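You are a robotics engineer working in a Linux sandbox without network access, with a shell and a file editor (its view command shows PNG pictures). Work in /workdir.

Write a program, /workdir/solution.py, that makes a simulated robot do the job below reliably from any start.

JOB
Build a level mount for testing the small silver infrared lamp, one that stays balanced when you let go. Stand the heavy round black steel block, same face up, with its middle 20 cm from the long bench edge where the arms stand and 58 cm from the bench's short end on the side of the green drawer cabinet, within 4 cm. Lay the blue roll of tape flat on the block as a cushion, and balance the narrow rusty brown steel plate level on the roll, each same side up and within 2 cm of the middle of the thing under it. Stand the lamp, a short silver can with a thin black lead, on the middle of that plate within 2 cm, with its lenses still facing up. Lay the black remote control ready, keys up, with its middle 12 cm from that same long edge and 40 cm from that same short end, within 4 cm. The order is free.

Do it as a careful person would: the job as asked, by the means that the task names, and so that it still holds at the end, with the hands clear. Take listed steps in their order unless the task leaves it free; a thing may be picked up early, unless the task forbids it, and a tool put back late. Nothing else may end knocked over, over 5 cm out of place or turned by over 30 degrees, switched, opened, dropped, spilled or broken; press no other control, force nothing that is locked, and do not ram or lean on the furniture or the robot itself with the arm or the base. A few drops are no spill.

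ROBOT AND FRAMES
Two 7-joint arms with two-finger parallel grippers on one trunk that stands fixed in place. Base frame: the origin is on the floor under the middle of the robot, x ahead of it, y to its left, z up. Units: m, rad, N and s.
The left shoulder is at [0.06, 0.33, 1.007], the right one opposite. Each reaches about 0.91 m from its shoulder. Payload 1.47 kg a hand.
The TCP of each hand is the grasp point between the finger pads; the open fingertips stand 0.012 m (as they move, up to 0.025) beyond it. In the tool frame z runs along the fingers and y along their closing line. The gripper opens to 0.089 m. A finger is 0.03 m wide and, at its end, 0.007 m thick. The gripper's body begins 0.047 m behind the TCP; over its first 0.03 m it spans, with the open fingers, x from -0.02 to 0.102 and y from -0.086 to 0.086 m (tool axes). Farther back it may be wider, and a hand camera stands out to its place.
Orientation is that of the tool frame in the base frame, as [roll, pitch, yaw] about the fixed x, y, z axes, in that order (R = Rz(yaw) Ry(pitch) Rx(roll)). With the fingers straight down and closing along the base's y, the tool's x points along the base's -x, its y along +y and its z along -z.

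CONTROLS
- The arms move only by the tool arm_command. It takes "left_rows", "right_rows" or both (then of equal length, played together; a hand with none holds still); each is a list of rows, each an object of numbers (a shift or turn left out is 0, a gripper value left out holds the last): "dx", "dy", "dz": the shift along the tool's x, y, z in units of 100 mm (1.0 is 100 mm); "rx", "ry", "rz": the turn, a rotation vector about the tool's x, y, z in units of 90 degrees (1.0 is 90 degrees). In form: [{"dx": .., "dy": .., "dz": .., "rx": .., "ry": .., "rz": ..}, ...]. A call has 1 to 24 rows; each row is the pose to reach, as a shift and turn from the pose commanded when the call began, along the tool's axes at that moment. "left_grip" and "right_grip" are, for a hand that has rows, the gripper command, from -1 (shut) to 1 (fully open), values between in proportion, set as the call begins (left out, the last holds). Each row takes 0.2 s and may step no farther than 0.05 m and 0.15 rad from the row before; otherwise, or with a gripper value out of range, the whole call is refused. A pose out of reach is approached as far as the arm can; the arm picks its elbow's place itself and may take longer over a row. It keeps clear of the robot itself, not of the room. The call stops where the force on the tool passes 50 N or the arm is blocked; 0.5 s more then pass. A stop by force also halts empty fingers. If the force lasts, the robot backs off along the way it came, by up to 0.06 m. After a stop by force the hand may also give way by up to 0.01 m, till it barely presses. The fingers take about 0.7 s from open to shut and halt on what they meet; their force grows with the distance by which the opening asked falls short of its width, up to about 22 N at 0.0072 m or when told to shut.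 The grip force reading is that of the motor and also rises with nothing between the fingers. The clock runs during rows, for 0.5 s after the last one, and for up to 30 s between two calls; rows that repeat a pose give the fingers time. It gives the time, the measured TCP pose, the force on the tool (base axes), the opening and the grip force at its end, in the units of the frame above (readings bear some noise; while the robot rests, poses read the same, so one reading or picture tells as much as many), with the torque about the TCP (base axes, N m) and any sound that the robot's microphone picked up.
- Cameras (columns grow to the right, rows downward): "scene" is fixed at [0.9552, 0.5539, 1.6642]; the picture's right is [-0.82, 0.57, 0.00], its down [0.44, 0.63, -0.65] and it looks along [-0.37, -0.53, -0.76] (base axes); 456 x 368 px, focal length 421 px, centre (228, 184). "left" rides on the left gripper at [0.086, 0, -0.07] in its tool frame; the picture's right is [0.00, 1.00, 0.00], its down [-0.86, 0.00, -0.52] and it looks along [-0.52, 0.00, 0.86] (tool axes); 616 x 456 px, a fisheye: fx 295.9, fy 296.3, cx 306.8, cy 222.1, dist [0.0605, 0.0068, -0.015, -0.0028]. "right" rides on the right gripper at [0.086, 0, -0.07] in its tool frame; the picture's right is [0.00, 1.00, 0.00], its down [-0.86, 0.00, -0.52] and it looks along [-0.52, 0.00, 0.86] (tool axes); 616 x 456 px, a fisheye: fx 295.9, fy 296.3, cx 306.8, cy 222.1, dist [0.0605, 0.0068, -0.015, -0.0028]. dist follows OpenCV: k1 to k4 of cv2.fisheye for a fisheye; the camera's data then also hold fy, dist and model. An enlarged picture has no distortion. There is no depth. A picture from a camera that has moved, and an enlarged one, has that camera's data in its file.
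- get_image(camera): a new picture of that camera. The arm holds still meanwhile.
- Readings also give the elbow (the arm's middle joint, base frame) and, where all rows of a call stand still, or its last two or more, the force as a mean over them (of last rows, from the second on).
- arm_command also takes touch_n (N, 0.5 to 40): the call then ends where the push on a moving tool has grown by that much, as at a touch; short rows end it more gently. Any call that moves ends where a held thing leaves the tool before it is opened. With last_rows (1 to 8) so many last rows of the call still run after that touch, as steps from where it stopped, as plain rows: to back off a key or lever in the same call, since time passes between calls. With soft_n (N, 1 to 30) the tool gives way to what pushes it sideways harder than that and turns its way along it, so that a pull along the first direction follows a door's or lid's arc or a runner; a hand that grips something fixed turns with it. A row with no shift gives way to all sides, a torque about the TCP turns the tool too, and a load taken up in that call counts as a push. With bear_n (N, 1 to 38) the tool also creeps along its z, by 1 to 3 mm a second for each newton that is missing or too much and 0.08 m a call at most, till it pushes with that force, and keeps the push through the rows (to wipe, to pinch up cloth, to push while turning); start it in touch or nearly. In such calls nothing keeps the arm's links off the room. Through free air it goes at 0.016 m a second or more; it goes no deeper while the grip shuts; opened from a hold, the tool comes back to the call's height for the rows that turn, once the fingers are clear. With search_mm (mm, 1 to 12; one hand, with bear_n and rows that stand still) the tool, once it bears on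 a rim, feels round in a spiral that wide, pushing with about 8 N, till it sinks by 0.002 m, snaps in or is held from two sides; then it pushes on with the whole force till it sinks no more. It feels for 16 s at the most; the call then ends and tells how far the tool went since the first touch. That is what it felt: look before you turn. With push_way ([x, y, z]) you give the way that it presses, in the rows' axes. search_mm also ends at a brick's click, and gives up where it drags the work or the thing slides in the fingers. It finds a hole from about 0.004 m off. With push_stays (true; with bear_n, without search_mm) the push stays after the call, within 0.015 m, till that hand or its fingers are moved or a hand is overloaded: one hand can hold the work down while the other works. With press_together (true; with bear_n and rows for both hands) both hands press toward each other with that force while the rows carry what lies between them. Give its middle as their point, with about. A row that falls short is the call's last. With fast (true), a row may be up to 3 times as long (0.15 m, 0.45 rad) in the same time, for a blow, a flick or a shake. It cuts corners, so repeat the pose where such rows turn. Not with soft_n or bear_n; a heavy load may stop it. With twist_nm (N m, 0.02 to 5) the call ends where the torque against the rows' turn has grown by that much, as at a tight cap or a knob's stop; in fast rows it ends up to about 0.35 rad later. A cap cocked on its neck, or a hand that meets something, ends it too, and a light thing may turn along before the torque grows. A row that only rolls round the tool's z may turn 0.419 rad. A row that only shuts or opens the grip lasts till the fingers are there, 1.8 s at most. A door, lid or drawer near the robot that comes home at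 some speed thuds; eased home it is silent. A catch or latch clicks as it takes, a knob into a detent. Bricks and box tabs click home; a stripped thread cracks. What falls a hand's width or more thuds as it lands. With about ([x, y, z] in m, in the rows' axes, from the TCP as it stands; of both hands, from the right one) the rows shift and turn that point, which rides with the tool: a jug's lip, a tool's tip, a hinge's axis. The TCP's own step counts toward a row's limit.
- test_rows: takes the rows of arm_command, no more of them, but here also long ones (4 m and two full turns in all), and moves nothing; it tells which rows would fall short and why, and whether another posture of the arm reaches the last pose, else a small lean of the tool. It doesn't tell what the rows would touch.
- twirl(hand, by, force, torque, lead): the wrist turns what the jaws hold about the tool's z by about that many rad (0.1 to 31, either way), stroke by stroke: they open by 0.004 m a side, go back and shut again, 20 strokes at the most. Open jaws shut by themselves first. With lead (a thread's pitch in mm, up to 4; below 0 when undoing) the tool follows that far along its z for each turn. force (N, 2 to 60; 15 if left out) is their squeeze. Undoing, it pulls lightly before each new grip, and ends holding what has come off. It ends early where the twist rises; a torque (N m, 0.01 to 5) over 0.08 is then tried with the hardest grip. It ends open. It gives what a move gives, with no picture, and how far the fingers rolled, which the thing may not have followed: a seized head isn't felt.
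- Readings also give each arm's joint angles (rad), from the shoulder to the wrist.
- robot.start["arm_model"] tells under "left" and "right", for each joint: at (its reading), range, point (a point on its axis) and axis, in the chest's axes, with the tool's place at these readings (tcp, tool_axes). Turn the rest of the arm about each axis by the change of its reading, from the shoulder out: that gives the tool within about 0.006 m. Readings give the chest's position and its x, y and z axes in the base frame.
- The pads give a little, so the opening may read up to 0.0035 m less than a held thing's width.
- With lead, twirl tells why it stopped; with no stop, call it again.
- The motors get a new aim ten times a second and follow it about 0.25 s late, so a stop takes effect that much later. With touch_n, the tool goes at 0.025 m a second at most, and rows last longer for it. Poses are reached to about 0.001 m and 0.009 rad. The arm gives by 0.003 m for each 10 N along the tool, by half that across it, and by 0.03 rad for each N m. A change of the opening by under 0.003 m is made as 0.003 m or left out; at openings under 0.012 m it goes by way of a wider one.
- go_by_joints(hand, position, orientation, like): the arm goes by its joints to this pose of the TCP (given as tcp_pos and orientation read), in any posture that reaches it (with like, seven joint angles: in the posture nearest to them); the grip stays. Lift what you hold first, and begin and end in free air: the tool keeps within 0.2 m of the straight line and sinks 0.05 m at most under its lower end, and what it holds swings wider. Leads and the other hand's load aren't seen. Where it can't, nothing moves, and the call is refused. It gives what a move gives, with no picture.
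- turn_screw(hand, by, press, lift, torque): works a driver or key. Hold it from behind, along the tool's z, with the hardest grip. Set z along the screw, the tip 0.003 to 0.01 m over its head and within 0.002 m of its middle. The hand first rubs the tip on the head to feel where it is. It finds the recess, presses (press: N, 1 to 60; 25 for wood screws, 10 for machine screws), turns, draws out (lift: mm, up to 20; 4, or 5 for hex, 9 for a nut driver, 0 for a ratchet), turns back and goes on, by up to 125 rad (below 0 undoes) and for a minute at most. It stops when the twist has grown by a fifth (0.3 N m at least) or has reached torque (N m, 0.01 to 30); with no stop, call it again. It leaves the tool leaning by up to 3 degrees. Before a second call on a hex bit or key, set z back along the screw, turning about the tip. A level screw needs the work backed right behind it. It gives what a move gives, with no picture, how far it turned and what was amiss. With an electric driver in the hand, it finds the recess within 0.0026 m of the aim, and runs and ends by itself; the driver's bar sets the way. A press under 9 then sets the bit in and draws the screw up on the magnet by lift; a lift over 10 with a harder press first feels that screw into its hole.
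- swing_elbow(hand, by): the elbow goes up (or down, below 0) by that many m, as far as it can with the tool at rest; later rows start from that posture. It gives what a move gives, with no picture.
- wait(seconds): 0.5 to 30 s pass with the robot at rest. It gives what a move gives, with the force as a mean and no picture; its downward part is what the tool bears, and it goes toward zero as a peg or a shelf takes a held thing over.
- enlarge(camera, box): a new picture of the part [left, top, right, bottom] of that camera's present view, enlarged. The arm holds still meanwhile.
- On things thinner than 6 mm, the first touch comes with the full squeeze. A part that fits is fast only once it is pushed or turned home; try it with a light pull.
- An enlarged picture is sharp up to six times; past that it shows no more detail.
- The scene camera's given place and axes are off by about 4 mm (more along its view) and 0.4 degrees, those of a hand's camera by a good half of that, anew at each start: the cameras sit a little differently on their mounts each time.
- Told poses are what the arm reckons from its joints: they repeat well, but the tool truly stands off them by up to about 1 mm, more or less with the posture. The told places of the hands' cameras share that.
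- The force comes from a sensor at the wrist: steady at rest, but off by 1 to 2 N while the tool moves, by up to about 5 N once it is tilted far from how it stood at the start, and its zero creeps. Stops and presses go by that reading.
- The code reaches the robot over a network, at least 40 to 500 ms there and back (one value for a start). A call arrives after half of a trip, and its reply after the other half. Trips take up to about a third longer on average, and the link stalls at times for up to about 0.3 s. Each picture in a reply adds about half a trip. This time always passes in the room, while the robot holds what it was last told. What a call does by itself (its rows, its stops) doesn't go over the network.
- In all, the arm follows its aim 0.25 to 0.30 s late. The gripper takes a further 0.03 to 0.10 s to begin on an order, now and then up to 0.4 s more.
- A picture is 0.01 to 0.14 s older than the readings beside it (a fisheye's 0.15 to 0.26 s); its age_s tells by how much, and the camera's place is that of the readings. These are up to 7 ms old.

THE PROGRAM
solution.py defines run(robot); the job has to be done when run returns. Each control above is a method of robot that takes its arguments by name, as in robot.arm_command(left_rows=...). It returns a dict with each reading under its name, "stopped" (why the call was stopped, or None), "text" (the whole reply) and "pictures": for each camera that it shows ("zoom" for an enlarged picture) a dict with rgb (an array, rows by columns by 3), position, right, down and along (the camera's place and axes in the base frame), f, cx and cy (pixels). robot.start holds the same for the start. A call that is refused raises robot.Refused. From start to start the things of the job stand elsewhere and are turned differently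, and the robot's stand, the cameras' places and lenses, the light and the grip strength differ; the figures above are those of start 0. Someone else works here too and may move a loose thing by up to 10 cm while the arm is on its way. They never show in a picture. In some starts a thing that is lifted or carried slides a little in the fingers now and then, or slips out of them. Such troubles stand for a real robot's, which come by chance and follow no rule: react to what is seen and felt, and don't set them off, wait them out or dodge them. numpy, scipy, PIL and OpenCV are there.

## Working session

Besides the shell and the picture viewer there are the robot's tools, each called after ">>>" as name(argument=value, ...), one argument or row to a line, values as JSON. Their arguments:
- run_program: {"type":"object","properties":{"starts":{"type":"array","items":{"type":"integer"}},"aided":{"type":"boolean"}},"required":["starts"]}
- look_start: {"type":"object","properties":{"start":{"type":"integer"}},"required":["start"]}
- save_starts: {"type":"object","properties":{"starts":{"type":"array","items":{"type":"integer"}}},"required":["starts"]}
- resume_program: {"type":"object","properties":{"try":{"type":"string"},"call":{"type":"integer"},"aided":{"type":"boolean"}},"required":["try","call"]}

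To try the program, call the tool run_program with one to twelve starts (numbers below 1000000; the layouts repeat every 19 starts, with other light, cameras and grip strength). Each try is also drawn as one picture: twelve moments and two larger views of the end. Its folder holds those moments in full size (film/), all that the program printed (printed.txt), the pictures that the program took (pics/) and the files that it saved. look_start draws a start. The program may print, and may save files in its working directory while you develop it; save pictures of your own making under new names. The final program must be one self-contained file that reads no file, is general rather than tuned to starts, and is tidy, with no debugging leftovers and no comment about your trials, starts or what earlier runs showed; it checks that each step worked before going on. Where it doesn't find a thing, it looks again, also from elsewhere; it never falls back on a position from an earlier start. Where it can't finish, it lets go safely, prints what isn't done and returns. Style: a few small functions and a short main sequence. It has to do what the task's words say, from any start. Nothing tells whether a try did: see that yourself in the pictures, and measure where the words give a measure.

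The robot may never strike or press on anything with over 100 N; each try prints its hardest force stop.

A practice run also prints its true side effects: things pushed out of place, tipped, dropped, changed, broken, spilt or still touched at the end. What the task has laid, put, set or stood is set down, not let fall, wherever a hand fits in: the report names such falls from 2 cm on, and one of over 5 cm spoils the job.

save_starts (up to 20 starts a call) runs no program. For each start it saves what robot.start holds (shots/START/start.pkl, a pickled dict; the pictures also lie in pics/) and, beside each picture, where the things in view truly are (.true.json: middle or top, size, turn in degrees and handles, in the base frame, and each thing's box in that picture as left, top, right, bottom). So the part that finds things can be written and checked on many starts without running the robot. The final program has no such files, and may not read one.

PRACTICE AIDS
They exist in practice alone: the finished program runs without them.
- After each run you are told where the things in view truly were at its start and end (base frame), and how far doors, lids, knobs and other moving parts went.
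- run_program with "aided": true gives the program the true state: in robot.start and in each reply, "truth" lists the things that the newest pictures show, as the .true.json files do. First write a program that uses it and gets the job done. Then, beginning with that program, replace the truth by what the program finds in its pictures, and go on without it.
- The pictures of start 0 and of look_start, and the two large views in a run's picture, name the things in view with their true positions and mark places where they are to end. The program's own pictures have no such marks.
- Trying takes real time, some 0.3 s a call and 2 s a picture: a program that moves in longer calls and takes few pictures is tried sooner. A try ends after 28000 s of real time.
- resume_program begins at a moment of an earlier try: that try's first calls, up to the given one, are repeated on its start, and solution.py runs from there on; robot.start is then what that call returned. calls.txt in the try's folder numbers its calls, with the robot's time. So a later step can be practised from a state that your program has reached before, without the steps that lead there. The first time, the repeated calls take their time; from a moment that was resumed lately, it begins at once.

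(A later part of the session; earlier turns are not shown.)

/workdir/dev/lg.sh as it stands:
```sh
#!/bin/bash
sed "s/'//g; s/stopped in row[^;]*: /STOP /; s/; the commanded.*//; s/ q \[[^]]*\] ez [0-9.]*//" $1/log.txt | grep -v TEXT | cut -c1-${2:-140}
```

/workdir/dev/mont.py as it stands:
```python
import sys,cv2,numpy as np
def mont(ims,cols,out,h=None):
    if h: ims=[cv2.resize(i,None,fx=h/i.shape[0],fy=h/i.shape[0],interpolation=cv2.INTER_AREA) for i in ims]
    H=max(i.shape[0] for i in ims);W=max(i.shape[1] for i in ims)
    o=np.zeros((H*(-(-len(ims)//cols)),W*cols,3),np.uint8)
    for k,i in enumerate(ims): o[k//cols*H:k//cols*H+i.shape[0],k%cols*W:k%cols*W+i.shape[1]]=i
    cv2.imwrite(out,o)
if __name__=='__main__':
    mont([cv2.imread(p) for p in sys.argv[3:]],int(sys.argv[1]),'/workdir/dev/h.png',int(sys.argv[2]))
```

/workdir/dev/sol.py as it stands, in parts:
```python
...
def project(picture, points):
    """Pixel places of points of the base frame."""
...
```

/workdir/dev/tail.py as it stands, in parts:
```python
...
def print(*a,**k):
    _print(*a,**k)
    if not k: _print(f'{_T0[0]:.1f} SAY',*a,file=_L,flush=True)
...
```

View /workdir/dev/h.png

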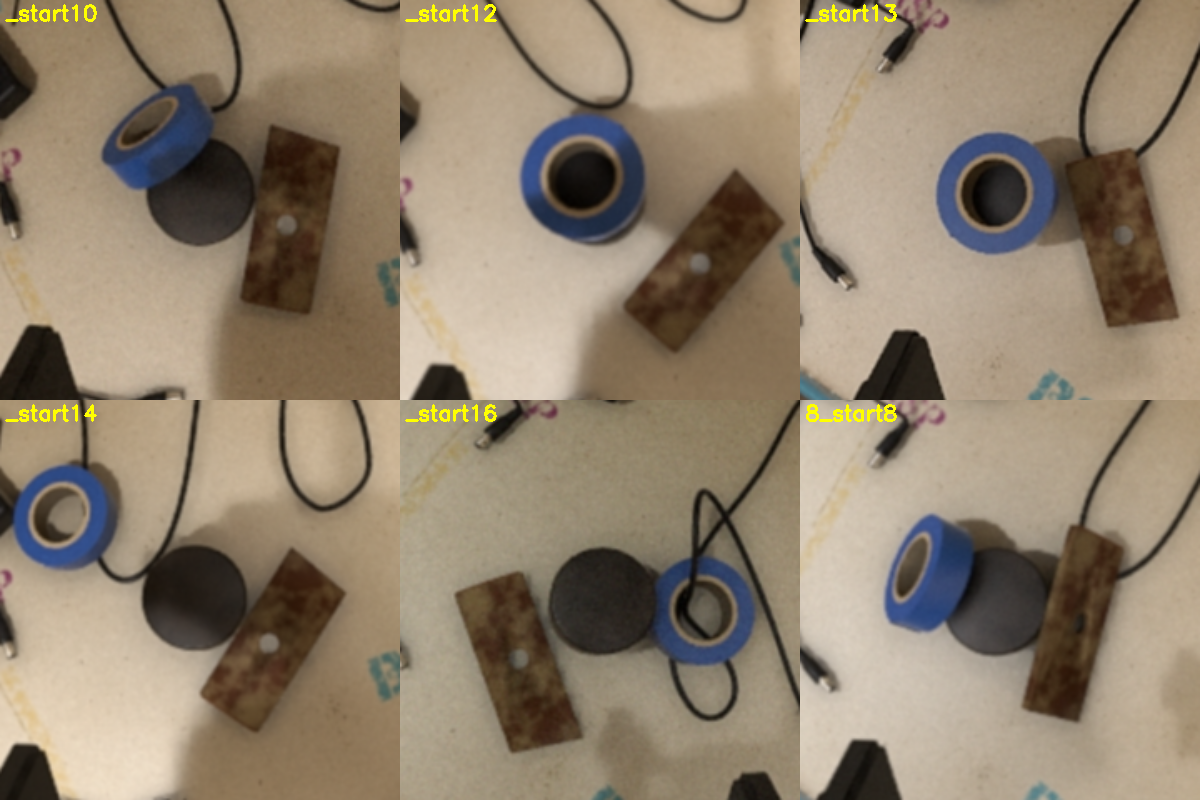

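```bash
cd /workdir && for s in 12 14; do grep "match.*roll of tape" runs/008_start$s/log.txt | sed "s/'//g" | awk '{print $1,$NF}' | tr '\n' ' '; echo; done; dev/lg.sh runs/008_start16 | awk '/PLAN roll of tape/{f=1} f' | head -48
```

```text
18.3 5) 18.3 None 31.3 None 62.3 175) 62.3 None 63.5 175) 63.5 None 67.4 175) 71.2 175) 88.2 180) 88.2 180) 114.8 180) 114.8 180) 136.9 180) 148.8 180) 148.8 180) 182.7 180) 182.7 180) 196.8 180) 219.5 None 248.7 None 
20.9 9) 20.9 9) 37.0 None 72.4 9) 72.4 None 77.1 9) 81.5 9) 101.7 0) 101.7 0) 129.4 0) 142.0 175) 142.0 175) 144.2 175) 144.2 175) 150.7 175) 155.1 175) 173.5 180) 173.5 180) 213.5 180) 213.5 180) 242.9 180) 242.9 180) 264.8 180) 291.3 None 
68.6 PLAN roll of tape right yaw/lean/end [30.0, 20.0, 30.0] off 0.0 lift 0.909 end [0.574, 0.029] cpu 0.2
70.7    r 3 {right_grip: 0.9325842696629212} [0.7077, -0.0519, 1.01] F [-0.7, -0.3, 1.0] w 0.0862  
72.0    r 2  [0.7334, -0.0404, 1.0101] F [-0.8, -0.5, 0.8] w 0.0862  
73.3    r 2  [0.7332, -0.0399, 0.9427] F [-0.3, 0.1, 0.2] w 0.0862  
73.3 match 14 roll of tape r 0.04 base 0.86 score 0.85 ([0.734, -0.039], 0) (err, [-3.0, -3.0], z, 0.859, tilt, 7)
75.7    r 5 {touch_n: 6} [0.7316, -0.0401, 0.9182] F [-0.5, -0.3, 1.0] w 0.0862  
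78.1    r 8 {touch_n: 6} [0.7326, -0.0404, 0.8871] F [-1.0, -0.4, 0.8] w 0.0862  
78.1 match 15 roll of tape r 0.04 base 0.86 score 0.82 ([0.732, -0.039], 0) (err, [-5.0, -3.0], z, 0.859, tilt, 7)
80.4    r 3 {right_grip: -1.0} [0.7323, -0.04, 0.8876] F [-1.7, -0.5, 2.1] w 0.0616  
83.0    r 5  [0.7319, -0.0406, 0.9358] F [-0.7, -0.4, 0.2] w 0.0612  
86.5    r 9  [0.5608, -0.072, 0.936] F [-0.6, 0.0, 0.2] w 0.0612  
86.5 match 16 steel block r 0.03 base 0.86 score 0.72 ([0.574, 0.029], 0) (err, [-2.0, -1.0], z, 0.86, tilt, 0)
89.2    r 7  [0.5715, 0.0271, 0.9359] F [-0.8, -0.2, 0.4] w 0.0612  
90.2    r 1 {touch_n: 4} [0.5727, 0.0268, 0.9333] F [-0.5, -0.1, 0.5] w 0.0612  
93.1    r 18 {touch_n: 3} [0.573, 0.027, 0.9243] F [-0.4, -0.1, 1.2] w 0.0612 STOP the force on the tool changed by as much as was asked
94.7    r 3 {right_grip: 0.9325842696629212} [0.5724, 0.0273, 0.9243] F [-0.7, -0.3, 0.7] w 0.0862  
96.6    r 5  [0.5719, 0.0273, 0.9757] F [-0.5, 0.2, 0.4] w 0.0862  
97.8    r 2  [0.5723, 0.0266, 1.01] F [-1.0, -0.1, 0.7] w 0.0862  
99.0    r 2  [0.541, 0.0057, 1.0435] F [-0.8, -1.0, 1.2] w 0.0862  
99.0 match 17 roll of tape r 0.16 base 0.86 score 0.31 ([0.578, 0.032], 0) (err, [-1.0, 3.0], z, 0.892, tilt, 5)
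99.0 match 17 roll of tape r 0.16 base 0.894 score 0.84 ([0.578, 0.029], 0) (err, [-1.0, -0.0], z, 0.892, tilt, 5)
101.4    r 5  [0.4066, -0.1216, 1.01] F [-0.7, 0.0, 1.0] w 0.0862  
102.4    r 1  [0.4065, -0.1222, 1.0035] F [-0.7, -0.3, 0.9] w 0.0862  
102.4 match 18 steel plate r 0.16 base 0.86 score 0.83 ([0.453, -0.095], 81) (err, [-1.0, 1.0], z, 0.86, tilt, 0)
102.4 match 18 steel plate r 0.16 base 0.913 score 0.34 ([0.448, -0.106], 82) (err, [-6.0, -10.0], z, 0.86, tilt, 0)
102.4 PLAN steel plate right yaw/lean/end [81.0, 0.0, 45.0] off 0.0 lift 0.928 end [0.578, 0.029] cpu 0.8
105.0    r 1  [0.4066, -0.1217, 1.0104] F [-0.8, -0.4, 0.7] w 0.0862  
106.6    r 3 {right_grip: 0.4943820224719102} [0.4065, -0.1218, 1.0102] F [-0.7, 0.0, 0.9] w 0.0667  
109.9    r 8  [0.4523, -0.0955, 1.0099] F [-0.1, 0.1, -0.2] w 0.0667  
111.1    r 2  [0.4528, -0.0953, 0.939] F [-0.2, -0.1, 0.0] w 0.0667  
111.1 match 19 steel plate r 0.04 base 0.86 score 0.83 ([0.454, -0.096], 81) (err, [-0.0, 0.0], z, 0.86, tilt, 0)
113.9    r 7 {touch_n: 6} [0.4528, -0.0946, 0.9041] F [-0.2, -0.6, -0.1] w 0.0667  
116.0    r 6 {touch_n: 6} [0.453, -0.0953, 0.8838] F [0.2, 0.1, 0.5] w 0.0667  
116.0 match 20 steel plate r 0.04 base 0.86 score 0.84 ([0.453, -0.097], 81) (err, [-1.0, -1.0], z, 0.86, tilt, 0)
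118.3    r 3 {right_grip: -1.0} [0.4531, -0.0954, 0.8841] F [0.0, 0.1, 0.9] w 0.0429  
120.4    r 6  [0.4528, -0.0957, 0.9511] F [0.1, 0.0, -1.6] w 0.0429  
122.7    r 7  [0.5074, -0.0419, 0.9514] F [-0.4, 0.3, -1.3] w 0.0429  
122.7 match 21 roll of tape r 0.03 base 0.894 score 0.47 ([0.578, 0.028], 0) (err, [-1.0, -1.0], z, 0.892, tilt, 5)
125.0    r 5  [0.4796, 0.0434, 0.9502] F [0.4, -0.1, -1.5] w 0.0429  
125.0 match 22 roll of tape r 0.03 base 0.894 score 0.77 ([0.579, 0.026], 0) (err, [-0.0, -3.0], z, 0.892, tilt, 5)
126.9    r 3  [0.5253, 0.0355, 0.9508] F [0.1, 0.0, -1.8] w 0.0429  
128.3    r 3 {right_grip: 0.0898876404494382} [0.5251, 0.0357, 0.9504] F [0.2, -0.4, -0.1] w 0.0484  
130.2    r 3 {right_grip: -1.0} [0.525, 0.0357, 0.9504] F [0.0, -0.1, -0.1] w 0.0  
130.2 CHAOS steel plate 0.054 dir-yaw -55
131.2    r 1  [0.5247, 0.036, 0.9502] F [0.4, -0.4, 0.0] w 0.0  
131.2 SAY Trying again: carrying the steel plate failed (it slipped out)
132.8    r 3  [0.5253, 0.0354, 1.0101] F [-0.1, -0.2, 0.3] w 0.0  
134.8    r 3 {right_grip: 1.0} [0.5253, 0.0355, 1.01] F [-0.2, 0.0, -0.1] w 0.0889  
```

```bash
cd /workdir && cat > dev/vw.py <<'E'
import sys,pickle,numpy as np,cv2
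d=sys.argv[1]; V=pickle.load(open(d+'/views.pkl','rb')); ims=[]
for n in map(int,sys.argv[2:]):
    im=np.ascontiguousarray(V[n][0]['rgb'][...,::-1]); im=cv2.resize(im,(493,365)); cv2.putText(im,str(n),(5,25),0,.8,(0,255,255),2); ims.append(im)
while len(ims)%3: ims.append(ims[0]*0)
cv2.imwrite('dev/h.png',np.vstack([np.hstack(ims[i:i+3]) for i in range(0,len(ims),3)]))
E
python3 dev/vw.py runs/008_start16 12 14 15 16 17 18
```

```text
(no output)
```

View /workdir/dev/h.png

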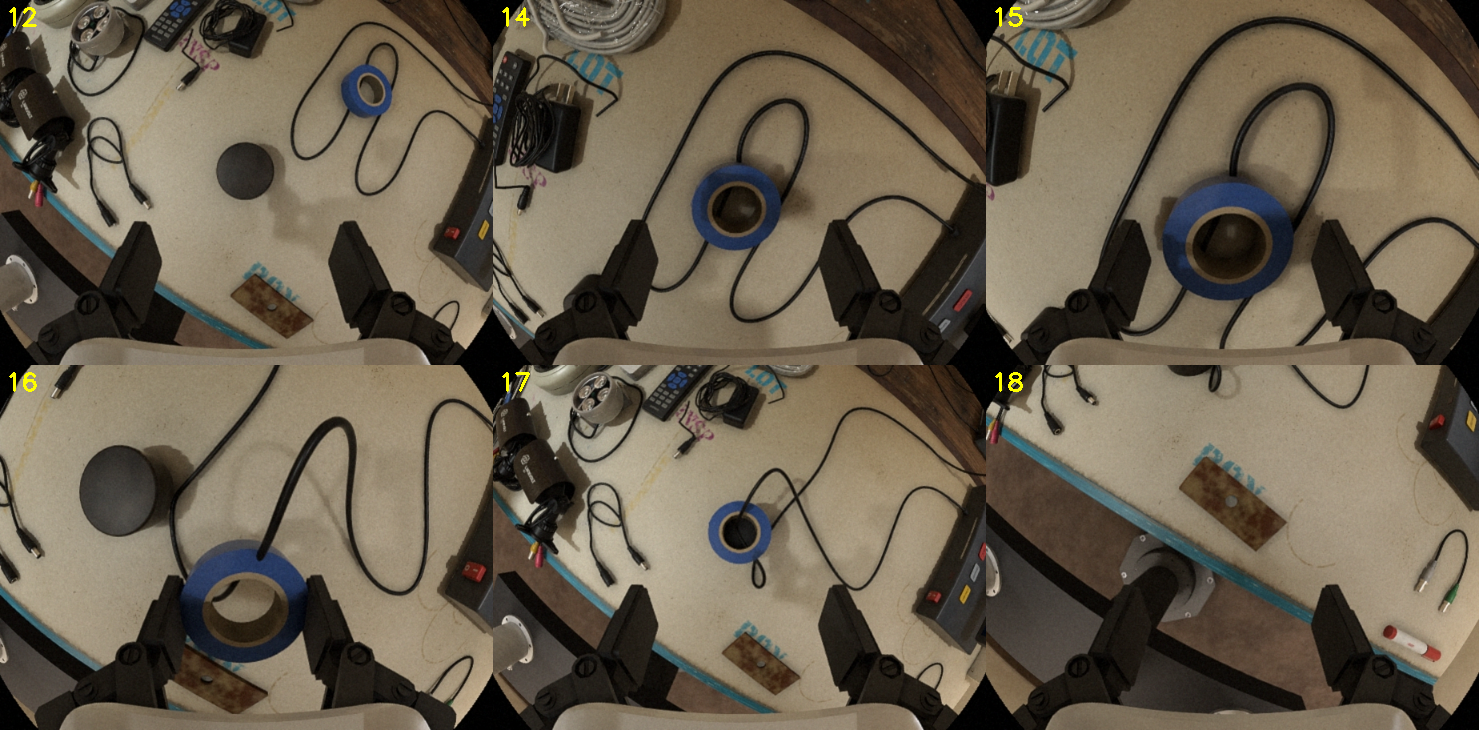

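```bash
cd /workdir && python3 - <<'E'
import sys,pickle,numpy as np,cv2
sys.path.insert(0,'dev'); import sol as S
ims=[]
for d,ns in (('runs/008_start16',(6,7,8,9,13,14,15)),('runs/008_start12',(6,7,8,9,10,11,12,13))):
    V=pickle.load(open(d+'/views.pkl','rb'))
    for n,(p,parts,tr) in enumerate(V[:16]):
        t=tr.get('insulating tape')
        if t: print(d[-2:],n,t['centre'],t['foot_top_z'],t['tilt'])
        if n in ns and t:
            px=S.project(p,np.array(t['centre']))
            im=cv2.getRectSubPix(np.ascontiguousarray(p['rgb'][...,::-1]),(180,180),(float(px[0]),float(px[1])))
            im=cv2.resize(im,(300,300),interpolation=cv2.INTER_CUBIC); cv2.putText(im,d[-2:]+':'+str(n),(5,20),0,.7,(0,255,255),2); ims.append(im)
while len(ims)%5: ims.append(ims[0]*0)
cv2.imwrite('dev/h.png',np.vstack([np.hstack(ims[i:i+5]) for i in range(0,len(ims),5)]))
E
dev/lg.sh runs/008_start12 | awk '/PLAN steel block/{f=1} f' | head -26
```

```text
16 0 [0.741, -0.039, 0.873] [0.859, 0.887] 7
16 1 [0.741, -0.039, 0.873] [0.859, 0.887] 7
16 2 [0.741, -0.039, 0.873] [0.859, 0.887] 7
16 3 [0.741, -0.039, 0.873] [0.859, 0.887] 7
16 4 [0.741, -0.039, 0.873] [0.859, 0.887] 7
16 5 [0.741, -0.039, 0.873] [0.859, 0.887] 7
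16 6 [0.741, -0.039, 0.873] [0.859, 0.887] 7
16 7 [0.741, -0.039, 0.873] [0.859, 0.887] 7
16 8 [0.741, -0.039, 0.873] [0.859, 0.887] 7
16 9 [0.741, -0.039, 0.873] [0.859, 0.887] 7
16 10 [0.741, -0.039, 0.873] [0.859, 0.887] 7
16 11 [0.741, -0.039, 0.873] [0.859, 0.887] 7
16 12 [0.737, -0.036, 0.873] [0.859, 0.887] 7
16 13 [0.737, -0.036, 0.873] [0.859, 0.887] 7
16 14 [0.737, -0.036, 0.873] [0.859, 0.887] 7
16 15 [0.737, -0.036, 0.873] [0.859, 0.887] 7
12 0 [0.798, -0.165, 0.872] [0.859, 0.885] 5
12 1 [0.798, -0.165, 0.872] [0.859, 0.885] 5
12 2 [0.798, -0.165, 0.872] [0.859, 0.885] 5
12 3 [0.798, -0.165, 0.872] [0.859, 0.885] 5
12 4 [0.798, -0.165, 0.872] [0.859, 0.885] 5
12 5 [0.798, -0.165, 0.872] [0.859, 0.885] 5
12 6 [0.798, -0.165, 0.872] [0.859, 0.885] 5
12 7 [0.798, -0.165, 0.872] [0.859, 0.885] 5
12 8 [0.798, -0.165, 0.872] [0.859, 0.885] 5
12 9 [0.798, -0.165, 0.872] [0.859, 0.885] 5
12 10 [0.798, -0.165, 0.872] [0.859, 0.885] 5
12 11 [0.798, -0.165, 0.872] [0.859, 0.885] 5
12 12 [0.749, -0.111, 0.872] [0.859, 0.886] 175
12 13 [0.749, -0.111, 0.872] [0.859, 0.886] 175
12 14 [0.749, -0.111, 0.872] [0.859, 0.886] 175
12 15 [0.749, -0.111, 0.872] [0.859, 0.886] 175
31.3 PLAN steel block right yaw/lean/end [30.0, 0.0, 30.0] off 0.0 lift 0.905 end [0.581, 0.031] cpu 0.2
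33.1    r 3 {right_grip: 0.8426966292134832} [0.5479, 0.006, 1.056] F [0.6, -0.8, -0.2] w 0.0819  
35.5    r 5  [0.6426, -0.0934, 1.0103] F [0.0, -0.2, -0.1] w 0.0819  
36.6    r 2  [0.6438, -0.0952, 0.9436] F [-0.4, -0.1, -0.5] w 0.0819  
36.6 match 10 steel block r 0.04 base 0.86 score 0.85 ([0.638, -0.097], 0) (err, [-1.0, -1.0], z, 0.863, tilt, 0)
38.6    r 3 {touch_n: 6} [0.6409, -0.096, 0.9292] F [-0.1, 0.0, 0.1] w 0.0819  
41.4    r 11 {touch_n: 6} [0.6404, -0.0959, 0.888] F [-0.2, 0.2, 0.0] w 0.0819  
41.4 match 11 steel block r 0.04 base 0.86 score 0.75 ([0.639, -0.097], 0) (err, [-0.0, -1.0], z, 0.863, tilt, 0)
43.1    r 3 {right_grip: -1.0} [0.6404, -0.0961, 0.8883] F [-0.3, -0.1, 0.1] w 0.0577  
44.5    r 4  [0.6413, -0.0955, 0.9332] F [-0.4, 0.3, -7.2] w 0.0577  
46.8    r 9  [0.5816, 0.0305, 0.9333] F [0.3, -0.4, -6.9] w 0.0577  
49.2    r 9 {touch_n: 4} [0.5816, 0.0316, 0.8996] F [-0.2, 0.1, -6.7] w 0.0577  
52.5    r 17 {touch_n: 3} [0.5811, 0.0314, 0.8848] F [-0.3, 0.0, -5.1] w 0.0577 STOP the force on the tool changed by as much as was asked
53.9    r 3 {right_grip: 0.8426966292134832} [0.5804, 0.0318, 0.8846] F [0.0, -0.1, 0.2] w 0.0823  
55.7    r 6  [0.5808, 0.0309, 0.9465] F [0.2, -0.4, 0.2] w 0.0823  
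57.0    r 3  [0.5805, 0.0309, 1.0108] F [-0.4, -0.2, 0.0] w 0.0823  
58.3    r 3 {right_grip: 1.0} [0.5803, 0.031, 1.0099] F [-0.1, 0.0, 0.2] w 0.0889  
59.9    r 5  [0.5484, 0.0077, 1.0257] F [0.6, -1.0, -0.2] w 0.0889  
59.9 match 12 steel block r 0.16 base 0.86 score 0.82 ([0.58, 0.031], 0) (err, [1.0, 0.0], z, 0.86, tilt, 0)
62.3    r 8  [0.7658, -0.1716, 1.0091] F [0.4, -0.6, -0.6] w 0.0889  
62.3 match 13 roll of tape r 0.16 base 0.86 score 0.69 ([0.753, -0.112], 0) (err, [4.0, -1.0], z, 0.859, tilt, 175)
62.3 match 13 roll of tape r 0.16 base 0.894 score 0.0 None None
63.5    r 2  [0.7171, -0.124, 1.01] F [1.2, -1.1, -0.2] w 0.0889  
63.5 match 14 roll of tape r 0.16 base 0.86 score 0.84 ([0.751, -0.113], 0) (err, [2.0, -2.0], z, 0.859, tilt, 175)
63.5 match 14 roll of tape r 0.16 base 0.894 score 0.0 None None
63.5 PLAN roll of tape right yaw/lean/end [30.0, 20.0, 30.0] off 0.0 lift 0.909 end [0.58, 0.031] cpu 0.1
```

View /workdir/dev/h.png

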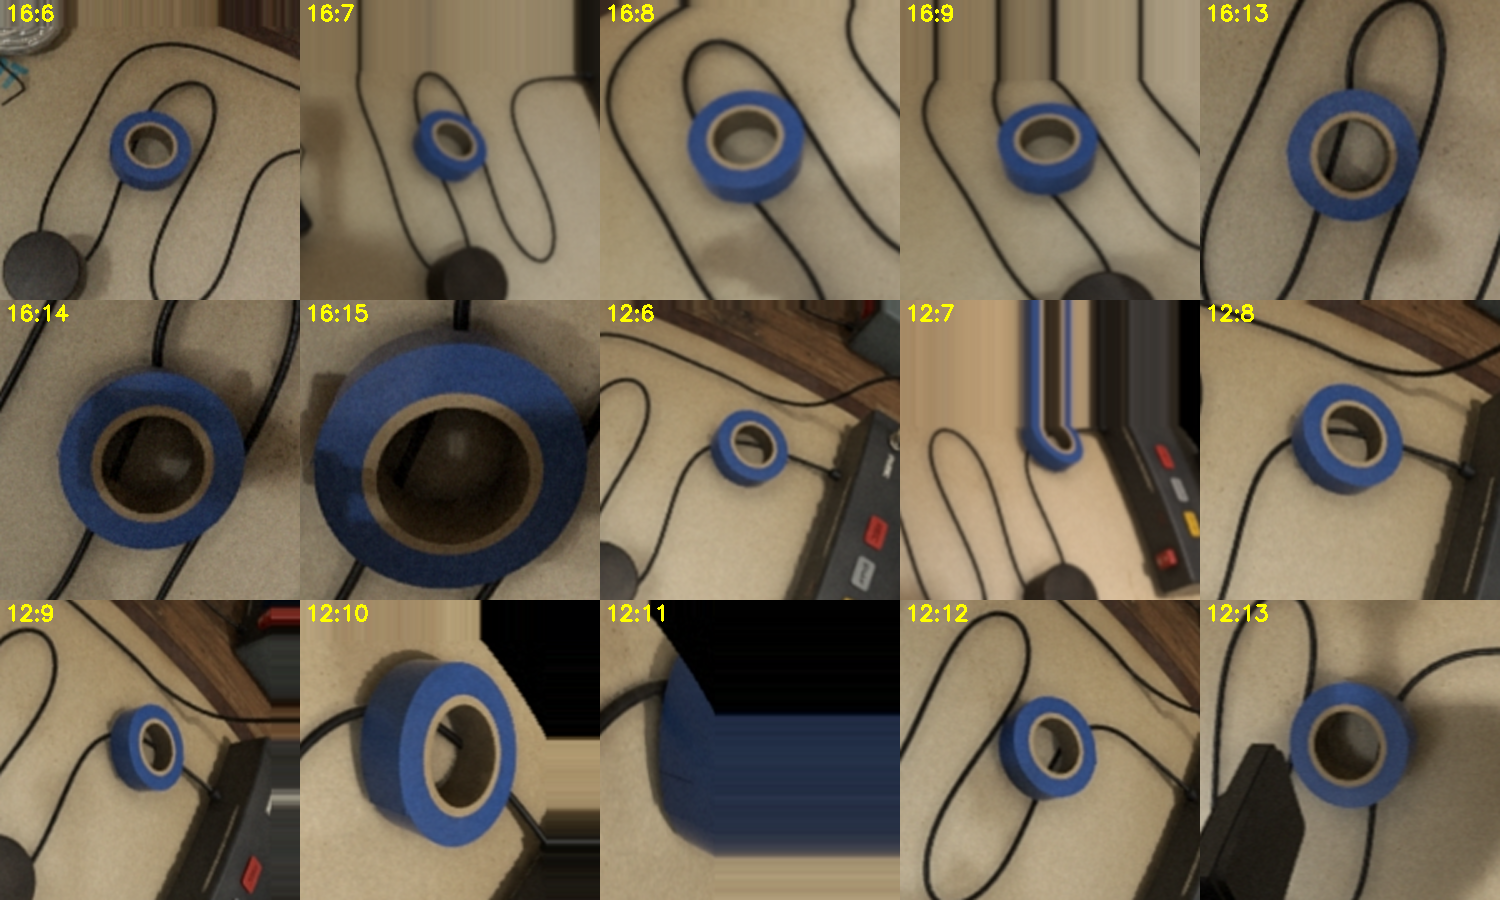

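```bash
cd /workdir && python3 dev/vw.py runs/008_start12 9 11 12; ls runs/008_start12/film; cp dev/h.png dev/h1.png; python3 dev/mont.py 3 400 $(ls runs/008_start12/film/* | head -3); python3 -c "
import cv2,numpy as np
a=cv2.imread('dev/h1.png');b=cv2.imread('dev/h.png');b=cv2.resize(b,(a.shape[1],int(b.shape[0]*a.shape[1]/b.shape[1])));cv2.imwrite('dev/h.png',np.vstack([a,b]))"; sed -n 18,34p runs/008_start12/calls.txt | cut -c1-120; grep -n "" runs/008_start16/calls.txt | sed -n 42,54p | cut -c1-120
```

```text
00_0s.png
01_26s.png
02_49s.png
03_67s.png
04_85s.png
05_111s.png
06_133s.png
07_169s.png
08_202s.png
09_238s.png
10_297s.png
11_330s.png
18 36.6 s get_image
19 38.6 s arm_command
20 41.4 s arm_command
21 41.4 s get_image
22 43.1 s arm_command
23 44.5 s arm_command
24 46.8 s arm_command
25 49.2 s arm_command
26 52.5 s arm_command
27 53.9 s arm_command
28 55.7 s arm_command
29 57.0 s arm_command
30 58.3 s arm_command
31 59.9 s arm_command
32 60.0 s get_image
33 62.3 s arm_command
34 62.4 s get_image
42:42 80.4 s arm_command
43:43 83.0 s arm_command
44:44 86.5 s arm_command
45:45 86.8 s get_image
46:46 89.2 s arm_command
47:47 90.2 s arm_command
48:48 93.1 s arm_command
49:49 94.7 s arm_command
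50:50 96.6 s arm_command
51:51 97.8 s arm_command
52:52 99.0 s arm_command
53:53 99.3 s get_image
54:54 101.4 s arm_command
```

View /workdir/dev/h.png

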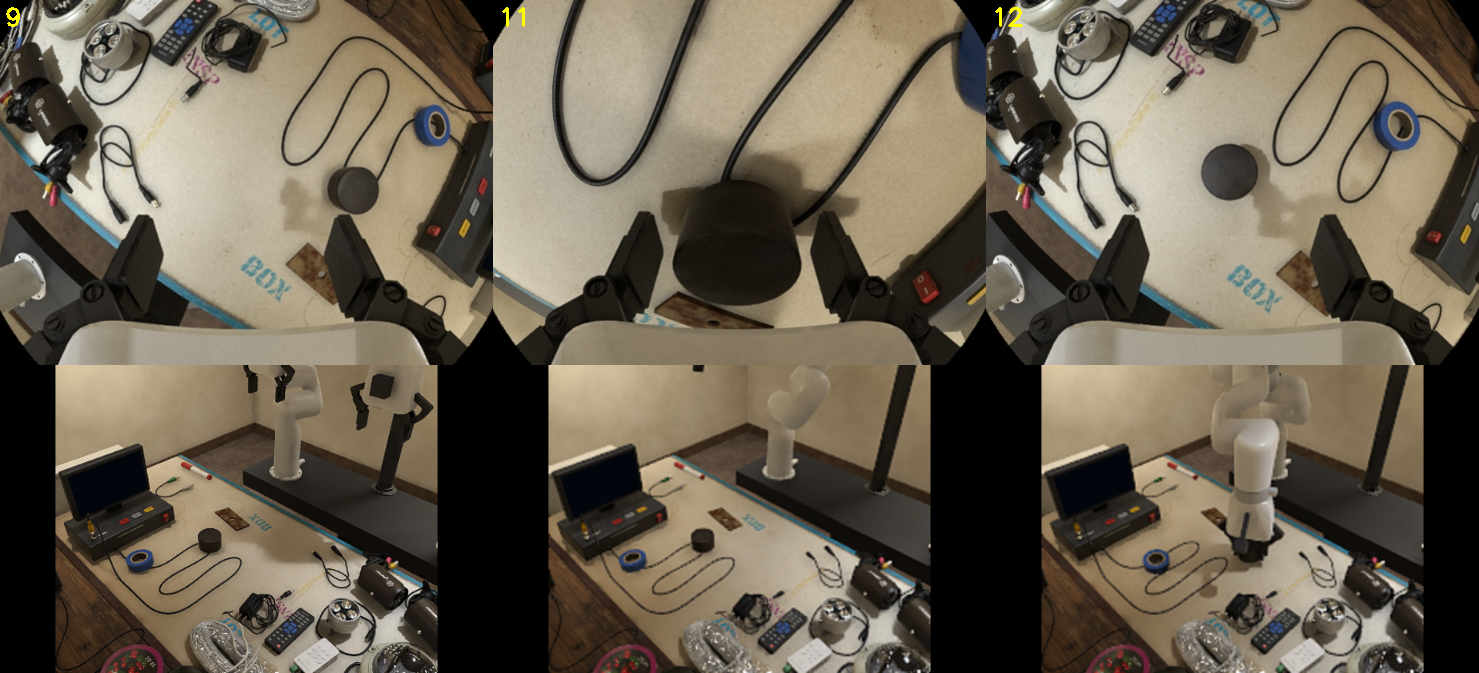

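```bash
cd /workdir && cat > solution.py <<'E'
import numpy as np
def run(robot):
    def show(tag):
        r=robot.get_image(camera='scene')
        print(tag,[(t['name'][:10],t['centre'],t['tilt']) for t in r['truth'] if t['name'] in('insulating tape','round steel block')])
    show('start')
    r=robot.arm_command(right_rows=[{}]*3,right_grip=-1.0); show('closed %s'%r['right_wrist_force'])
    r=robot.arm_command(right_rows=[{'dz':-0.1125*(i+1)} for i in range(4)]); show('lifted')
    robot.wait(seconds=2); show('wait')
E
```

```text
(no output)
```

>>> resume_program(
  try="runs/008_start12",
  call=21,
  aided=true,
)

```text
start 12: the program ran to its end; ended at 47 s after 7 calls; force stops 0; side effects: steel slug is still touched; picture: runs/009_start12/film.png
truly, at the start (base frame, m): round steel block middle [0.639, -0.096, 0.881], turned 8.0 degrees; test area top [0.51, -0.08, 0.86], turned -90.0 degrees; insulating tape middle [0.798, -0.165, 0.872], turned -104.0 degrees; rusty steel plate middle [0.522, -0.141, 0.863], turned -90.0 degrees; infrared lamp middle [0.618, 0.277, 0.895], turned -90.0 degrees; remote control middle [0.697, 0.212, 0.866], turned -90.0 degrees; camera stand middle [0.448, 0.244, 0.893], turned to -0.0 degrees (shut 0.0, open 70.0); extension jack middle [0.436, 0.143, 0.866], turned 173.0 degrees; pink power jack middle [0.386, 0.251, 0.866], turned -169.0 degrees; black power lead middle [0.414, 0.256, 0.869]; camera B2 video jack middle [0.387, 0.265, 0.867], turned 180.0 degrees; black video lead middle [0.414, 0.262, 0.868]; wing nut middle [0.475, 0.239, 0.873], turned to -0.0 degrees (shut 0.0, open 90.0); extension plug middle [0.481, 0.115, 0.865], turned -14.0 degrees; black extension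 lead middle [0.497, 0.188, 0.863]; bullet camera middle [0.489, 0.285, 0.892], turned -104.0 degrees
truly, at the end (base frame, m): round steel block middle [0.638, -0.097, 0.925], turned 8.0 degrees; test area top [0.51, -0.08, 0.86], turned -90.0 degrees; insulating tape middle [0.75, -0.109, 0.873], turned -125.0 degrees; rusty steel plate middle [0.522, -0.141, 0.863], turned -90.0 degrees; infrared lamp middle [0.618, 0.277, 0.895], turned -90.0 degrees; remote control middle [0.697, 0.212, 0.866], turned -90.0 degrees; black video test lead middle [0.766, -0.09, 0.874]; recorder switch middle [0.665, -0.243, 0.887], turned to -12.0 degrees (shut -12.0, open 12.0); erase button middle [0.693, -0.275, 0.911], slid to -0.0 (shut 0.0, open 0.002); snapshot button middle [0.729, -0.275, 0.911], slid to -0.0 (shut 0.0, open 0.002); record button middle [0.765, -0.275, 0.911], slid to -0.0 (shut 0.0, open 0.002); plug-in adapter middle [0.703, 0.131, 0.879], turned -90.0 degrees; small black plug middle [0.628, 0.146, 0.865], turned -163.0 degrees; black power lead middle [0.645, 0.151, 0.88]; test recorder middle [0.755, -0.315, 0.962], turned 180.0 degrees; thin black lead middle [0.759, 0.137, 0.881]
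truly, parts that move: camera stand turns from 0 (shut) to 70 (open) degrees: -0 at the start, -0 to 4.6 on the way, -0 at the end; wing nut turns from 0 (shut) to 90 (open) degrees: -0 at the start, -0 to -0 on the way, -0 at the end; recorder switch turns from -12 (shut) to 12 (open) degrees: -12 at the start, -12 to -12 on the way, -12 at the end; erase button slides from 0 (shut) to 2 (open) mm: -0 at the start, -0 to -0 on the way, -0 at the end; snapshot button slides from 0 (shut) to 2 (open) mm: -0 at the start, -0 to -0 on the way, -0 at the end; wing nut turns from 0 (shut) to 90 (open) degrees: -0 at the start, -0 to -0 on the way, -0 at the end; wing nut turns from 0 (shut) to 90 (open) degrees: 0 at the start, 0 to 0 on the way, 0 at the end; lamp bracket turns from 0 (shut) to 80 (open) degrees: 0 at the start, 0 to 0 on the way, 0 at the end
start [('round stee', [0.639, -0.096, 0.881], 0), ('insulating', [0.798, -0.165, 0.872], 5)]
closed [-0.5, 0.1, 0.2] [('round stee', [0.638, -0.096, 0.881], 0), ('insulating', [0.75, -0.109, 0.873], 180)]
lifted [('round stee', [0.638, -0.096, 0.925], 0), ('insulating', [0.75, -0.109, 0.873], 180)]
wait [('round stee', [0.638, -0.097, 0.925], 0), ('insulating', [0.75, -0.109, 0.873], 180)]
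```

```bash
cd /workdir && cat > solution.py <<'E'
import numpy as np
def run(robot):
    def show(tag):
        r=robot.get_image(camera='scene')
        print(tag,[(t['name'][:10],t['centre'],t['tilt']) for t in r['truth'] if t['name'] in('insulating tape','round steel block')])
    robot.wait(seconds=4); show('wait')
    r=robot.arm_command(right_rows=[{'dz':-0.07}]*2)
    r=robot.arm_command(right_rows=[{}]*3,right_grip=-1.0); show('closed high %s'%r['right_wrist_force'])
    r=robot.arm_command(right_rows=[{}]*3,right_grip=0.84)
    r=robot.arm_command(right_rows=[{'dz':0.07}]*2); show('down')
    for w in (0.070,0.064,0.058,0.052,0.0):
        r=robot.arm_command(right_rows=[{}]*3,right_grip=2*w/0.089-1); show('%s %s %s'%(w,r['right_grip_width'],r['right_wrist_force']))
    robot.get_image(camera='right')
E
```

```text
(no output)
```

>>> resume_program(
  try="runs/008_start12",
  call=21,
  aided=true,
)

```text
start 12: the program ran to its end; ended at 58 s after 19 calls; force stops 0; side effects: steel slug is still touched; picture: runs/010_start12/film.png
truly, at the start (base frame, m): round steel block middle [0.639, -0.096, 0.881], turned 8.0 degrees; test area top [0.51, -0.08, 0.86], turned -90.0 degrees; insulating tape middle [0.798, -0.165, 0.872], turned -104.0 degrees; rusty steel plate middle [0.522, -0.141, 0.863], turned -90.0 degrees; infrared lamp middle [0.618, 0.277, 0.895], turned -90.0 degrees; remote control middle [0.697, 0.212, 0.866], turned -90.0 degrees; camera stand middle [0.448, 0.244, 0.893], turned to -0.0 degrees (shut 0.0, open 70.0); extension jack middle [0.436, 0.143, 0.866], turned 173.0 degrees; pink power jack middle [0.386, 0.251, 0.866], turned -169.0 degrees; black power lead middle [0.414, 0.256, 0.869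]; camera B2 video jack middle [0.387, 0.265, 0.867], turned 180.0 degrees; black video lead middle [0.414, 0.262, 0.868]; wing nut middle [0.475, 0.239, 0.873], turned to -0.0 degrees (shut 0.0, open 90.0); extension plug middle [0.481, 0.115, 0.865], turned -14.0 degrees; black extension lead middle [0.497, 0.188, 0.863]; bullet camera middle [0.489, 0.285, 0.892], turned -104.0 degrees
truly, at the end (base frame, m): round steel block middle [0.638, -0.096, 0.881], turned 7.0 degrees; test area top [0.51, -0.08, 0.86], turned -90.0 degrees; insulating tape middle [0.708, -0.155, 0.872], turned -53.0 degrees; rusty steel plate middle [0.522, -0.141, 0.863], turned -90.0 degrees; infrared lamp middle [0.618, 0.277, 0.895], turned -90.0 degrees; remote control middle [0.697, 0.212, 0.866], turned -90.0 degrees; black video test lead middle [0.766, -0.09, 0.874]; recorder switch middle [0.665, -0.243, 0.887], turned to -12.0 degrees (shut -12.0, open 12.0); erase button middle [0.693, -0.275, 0.911], slid to -0.0 (shut 0.0, open 0.002); snapshot button middle [0.729, -0.275, 0.911], slid to -0.0 (shut 0.0, open 0.002); record button middle [0.765, -0.275, 0.911], slid to -0.0 (shut 0.0, open 0.002); plug-in adapter middle [0.703, 0.131, 0.879], turned -90.0 degrees; small black plug middle [0.628, 0.146, 0.865], turned -163.0 degrees; black power lead middle [0.645, 0.151, 0.88]; test recorder middle [0.755, -0.315, 0.962], turned 180.0 degrees; thin black lead middle [0.759, 0.137, 0.881]
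truly, parts that move: camera stand turns from 0 (shut) to 70 (open) degrees: -0 at the start, -0 to -0 on the way, -0 at the end; wing nut turns from 0 (shut) to 90 (open) degrees: -0 at the start, -0 to -0 on the way, -0 at the end; recorder switch turns from -12 (shut) to 12 (open) degrees: -12 at the start, -12 to -12 on the way, -12 at the end; erase button slides from 0 (shut) to 2 (open) mm: -0 at the start, -0 to -0 on the way, -0 at the end; snapshot button slides from 0 (shut) to 2 (open) mm: -0 at the start, -0 to -0 on the way, -0 at the end; record button slides from 0 (shut) to 2 (open) mm: -0 at the start, -0 to -0 on the way, -0 at the end
wait [('round stee', [0.639, -0.096, 0.881], 0), ('insulating', [0.798, -0.165, 0.872], 5)]
closed high [-0.2, 0.1, -0.1] [('round stee', [0.638, -0.096, 0.881], 0), ('insulating', [0.708, -0.155, 0.872], 4)]
down [('round stee', [0.639, -0.096, 0.881], 0), ('insulating', [0.708, -0.155, 0.872], 4)]
0.07 0.0703 [-0.1, 0.1, 0.0] [('round stee', [0.639, -0.096, 0.881], 0), ('insulating', [0.708, -0.155, 0.872], 4)]
0.064 0.0644 [-0.1, 0.0, 0.1] [('round stee', [0.639, -0.096, 0.881], 0), ('insulating', [0.708, -0.155, 0.872], 4)]
0.058 0.0584 [-0.1, 0.0, 0.0] [('round stee', [0.639, -0.096, 0.881], 0), ('insulating', [0.708, -0.155, 0.872], 4)]
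0.052 0.0577 [-0.4, -0.2, 0.1] [('round stee', [0.639, -0.096, 0.881], 0), ('insulating', [0.708, -0.155, 0.872], 4)]
0.0 0.0577 [-0.2, 0.0, 0.1] [('round stee', [0.638, -0.096, 0.881], 0), ('insulating', [0.708, -0.155, 0.872], 4)]
```

```bash
cd /workdir && ls runs/010_start12/pics runs/009_start12/pics | grep png | tr '\n' ' '; python3 - <<'E'
import cv2,glob,numpy as np
rows=[]
for d in ('runs/009_start12','runs/010_start12'):
    f=sorted(glob.glob(d+'/pics/*scene.png')); f=[x for x in f if '000_' not in x] or f
    print(f[:3])
    a,b=[cv2.imread(x)[150:330,30:270] for x in f[:2]]
    o=np.dstack([cv2.cvtColor(a,6),cv2.cvtColor(b,6),cv2.cvtColor(b,6)])
    rows.append(cv2.resize(np.hstack([a,b,o]),None,fx=2,fy=2,interpolation=cv2.INTER_CUBIC))
cv2.imwrite('dev/h.png',np.vstack(rows))
E
```

```text
027_right.png 028_scene.png 030_scene.png 032_scene.png 034_scene.png 028_right.png 030_scene.png 033_scene.png 036_scene.png 038_scene.png 040_scene.png 042_scene.png 044_scene.png 046_scene.png 047_right.png ['runs/009_start12/pics/028_scene.png', 'runs/009_start12/pics/030_scene.png', 'runs/009_start12/pics/032_scene.png']
['runs/010_start12/pics/030_scene.png', 'runs/010_start12/pics/033_scene.png', 'runs/010_start12/pics/036_scene.png']
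```

View /workdir/dev/h.png

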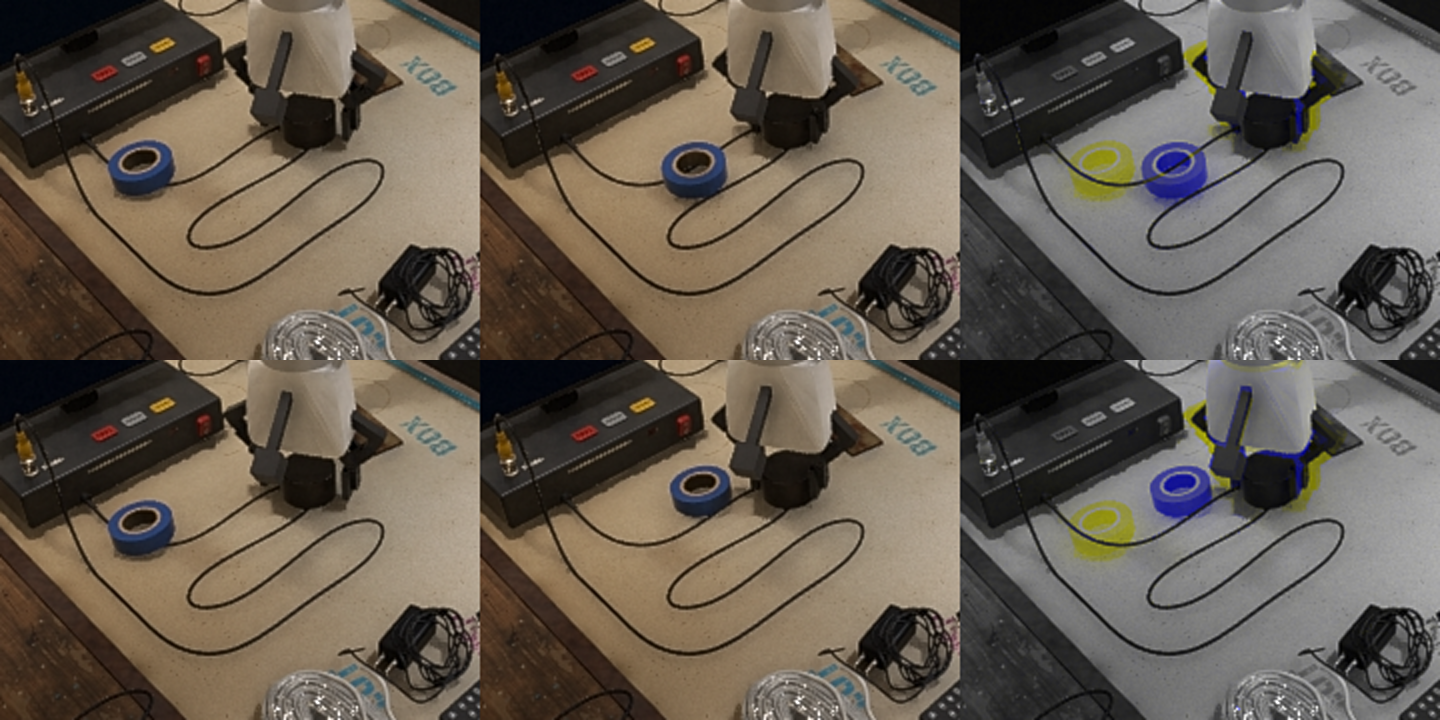

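```bash
cd /workdir && cat > dev/moves.py <<'E'
import sys,pickle,re,numpy as np
NM={'round steel block':'steel block','insulating tape':'roll of tape','rusty steel plate':'steel plate','remote control':'remote control','infrared lamp':'infrared lamp'}
for d in sys.argv[1:]:
    V=pickle.load(open(d+'/views.pkl','rb')); L=open(d+'/log.txt').read().split('\n')
    # first view index after the first closing on each thing
    first={}; cur=None; n=0
    for l in L:
        m=re.search(r'match (\d+)',l)
        if m: n=int(m[1])
        m=re.search(r'PLAN (.*?) (left|right)',l)
        if m: cur=m[1]
        if "grip': -1.0" in l and cur not in first: first[cur]=n
    out=[]
    for k,nm in NM.items():
        last=None
        for i,(p,parts,tr) in enumerate(V[:first.get(nm,999)+1]):
            t=tr.get(k)
            if not t: continue
            if last and (np.linalg.norm(np.subtract(t['centre'],last['centre']))>0.002): out.append((nm[-5:],i,round(1000*np.linalg.norm(np.subtract(t['centre'],last['centre']))),last['tilt'],t['tilt']))
            last=t
    t0=V[6][2]
    print(d[5:],'tilt0',[t0.get(k,{}).get('tilt') for k in list(NM)[:2]],'first',list(first.values()),out)
E
python3 dev/moves.py runs/006_* runs/007_* runs/008_*
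```

```text
006_start0 tilt0 [7, 5] first [10, 13, 17, 22, 27] [(' tape', 11, 13, 5, 5)]
006_start1 tilt0 [5, 6] first [10, 13, 17, 22, 27] []
006_start6 tilt0 [0, 5] first [10, 13, 17, 22, 27] []
007_start11 tilt0 [0, 6] first [10, 13, 17, 23, 28] []
007_start15 tilt0 [0, 5] first [10, 13, 17, 26, 31] []
007_start18 tilt0 [4, 4] first [10, 13, 17, 29, 37] []
007_start2 tilt0 [0, 4] first [10, 15, 19, 29, 34] [('plate', 19, 18, 0, 0)]
007_start3 tilt0 [0, 7] first [10, 13, 17, 34, 39] []
007_start4 tilt0 [7, 5] first [10, 13, 18, 24, 29] []
007_start7 tilt0 [5, 5] first [10, 13, 21] []
007_start9 tilt0 [0, 0] first [10, 13, 17, 22, 27] []
008_start10 tilt0 [0, 7] first [11, 15, 20] []
008_start12 tilt0 [0, 5] first [11, 16, 21, 41, 50] [(' tape', 12, 73, 5, 175)]
008_start13 tilt0 [6, 4] first [11, 15, 24, 40, 45] []
008_start14 tilt0 [7, 9] first [11, 15, 21, 49, 54] []
008_start16 tilt0 [6, 7] first [11, 15, 20] [(' tape', 12, 5, 7, 7)]
008_start8 tilt0 [0, 10] first [11, 15, 20] []
```

```bash
cd /workdir && cat > solution.py <<'E'
import numpy as np
def run(robot):
    def show(tag):
        r=robot.get_image(camera='scene')
        print(tag,[(t['name'][:10],t['centre'],t['tilt']) for t in r['truth'] if t['name'] in('insulating tape','round steel block')])
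    for w in (0.070,0.066,0.0625,0.059,0.0555,0.0):
        r=robot.arm_command(right_rows=[{}]*2,right_grip=2*w/0.089-1); show('%s %s %s %s'%(w,r['right_grip_width'],r['right_wrist_force'],r['right_finger_force']))
    r=robot.arm_command(right_rows=[{'dz':-0.1125*(i+1)} for i in range(4)]); show('lifted')
E
```

```text
(no output)
```

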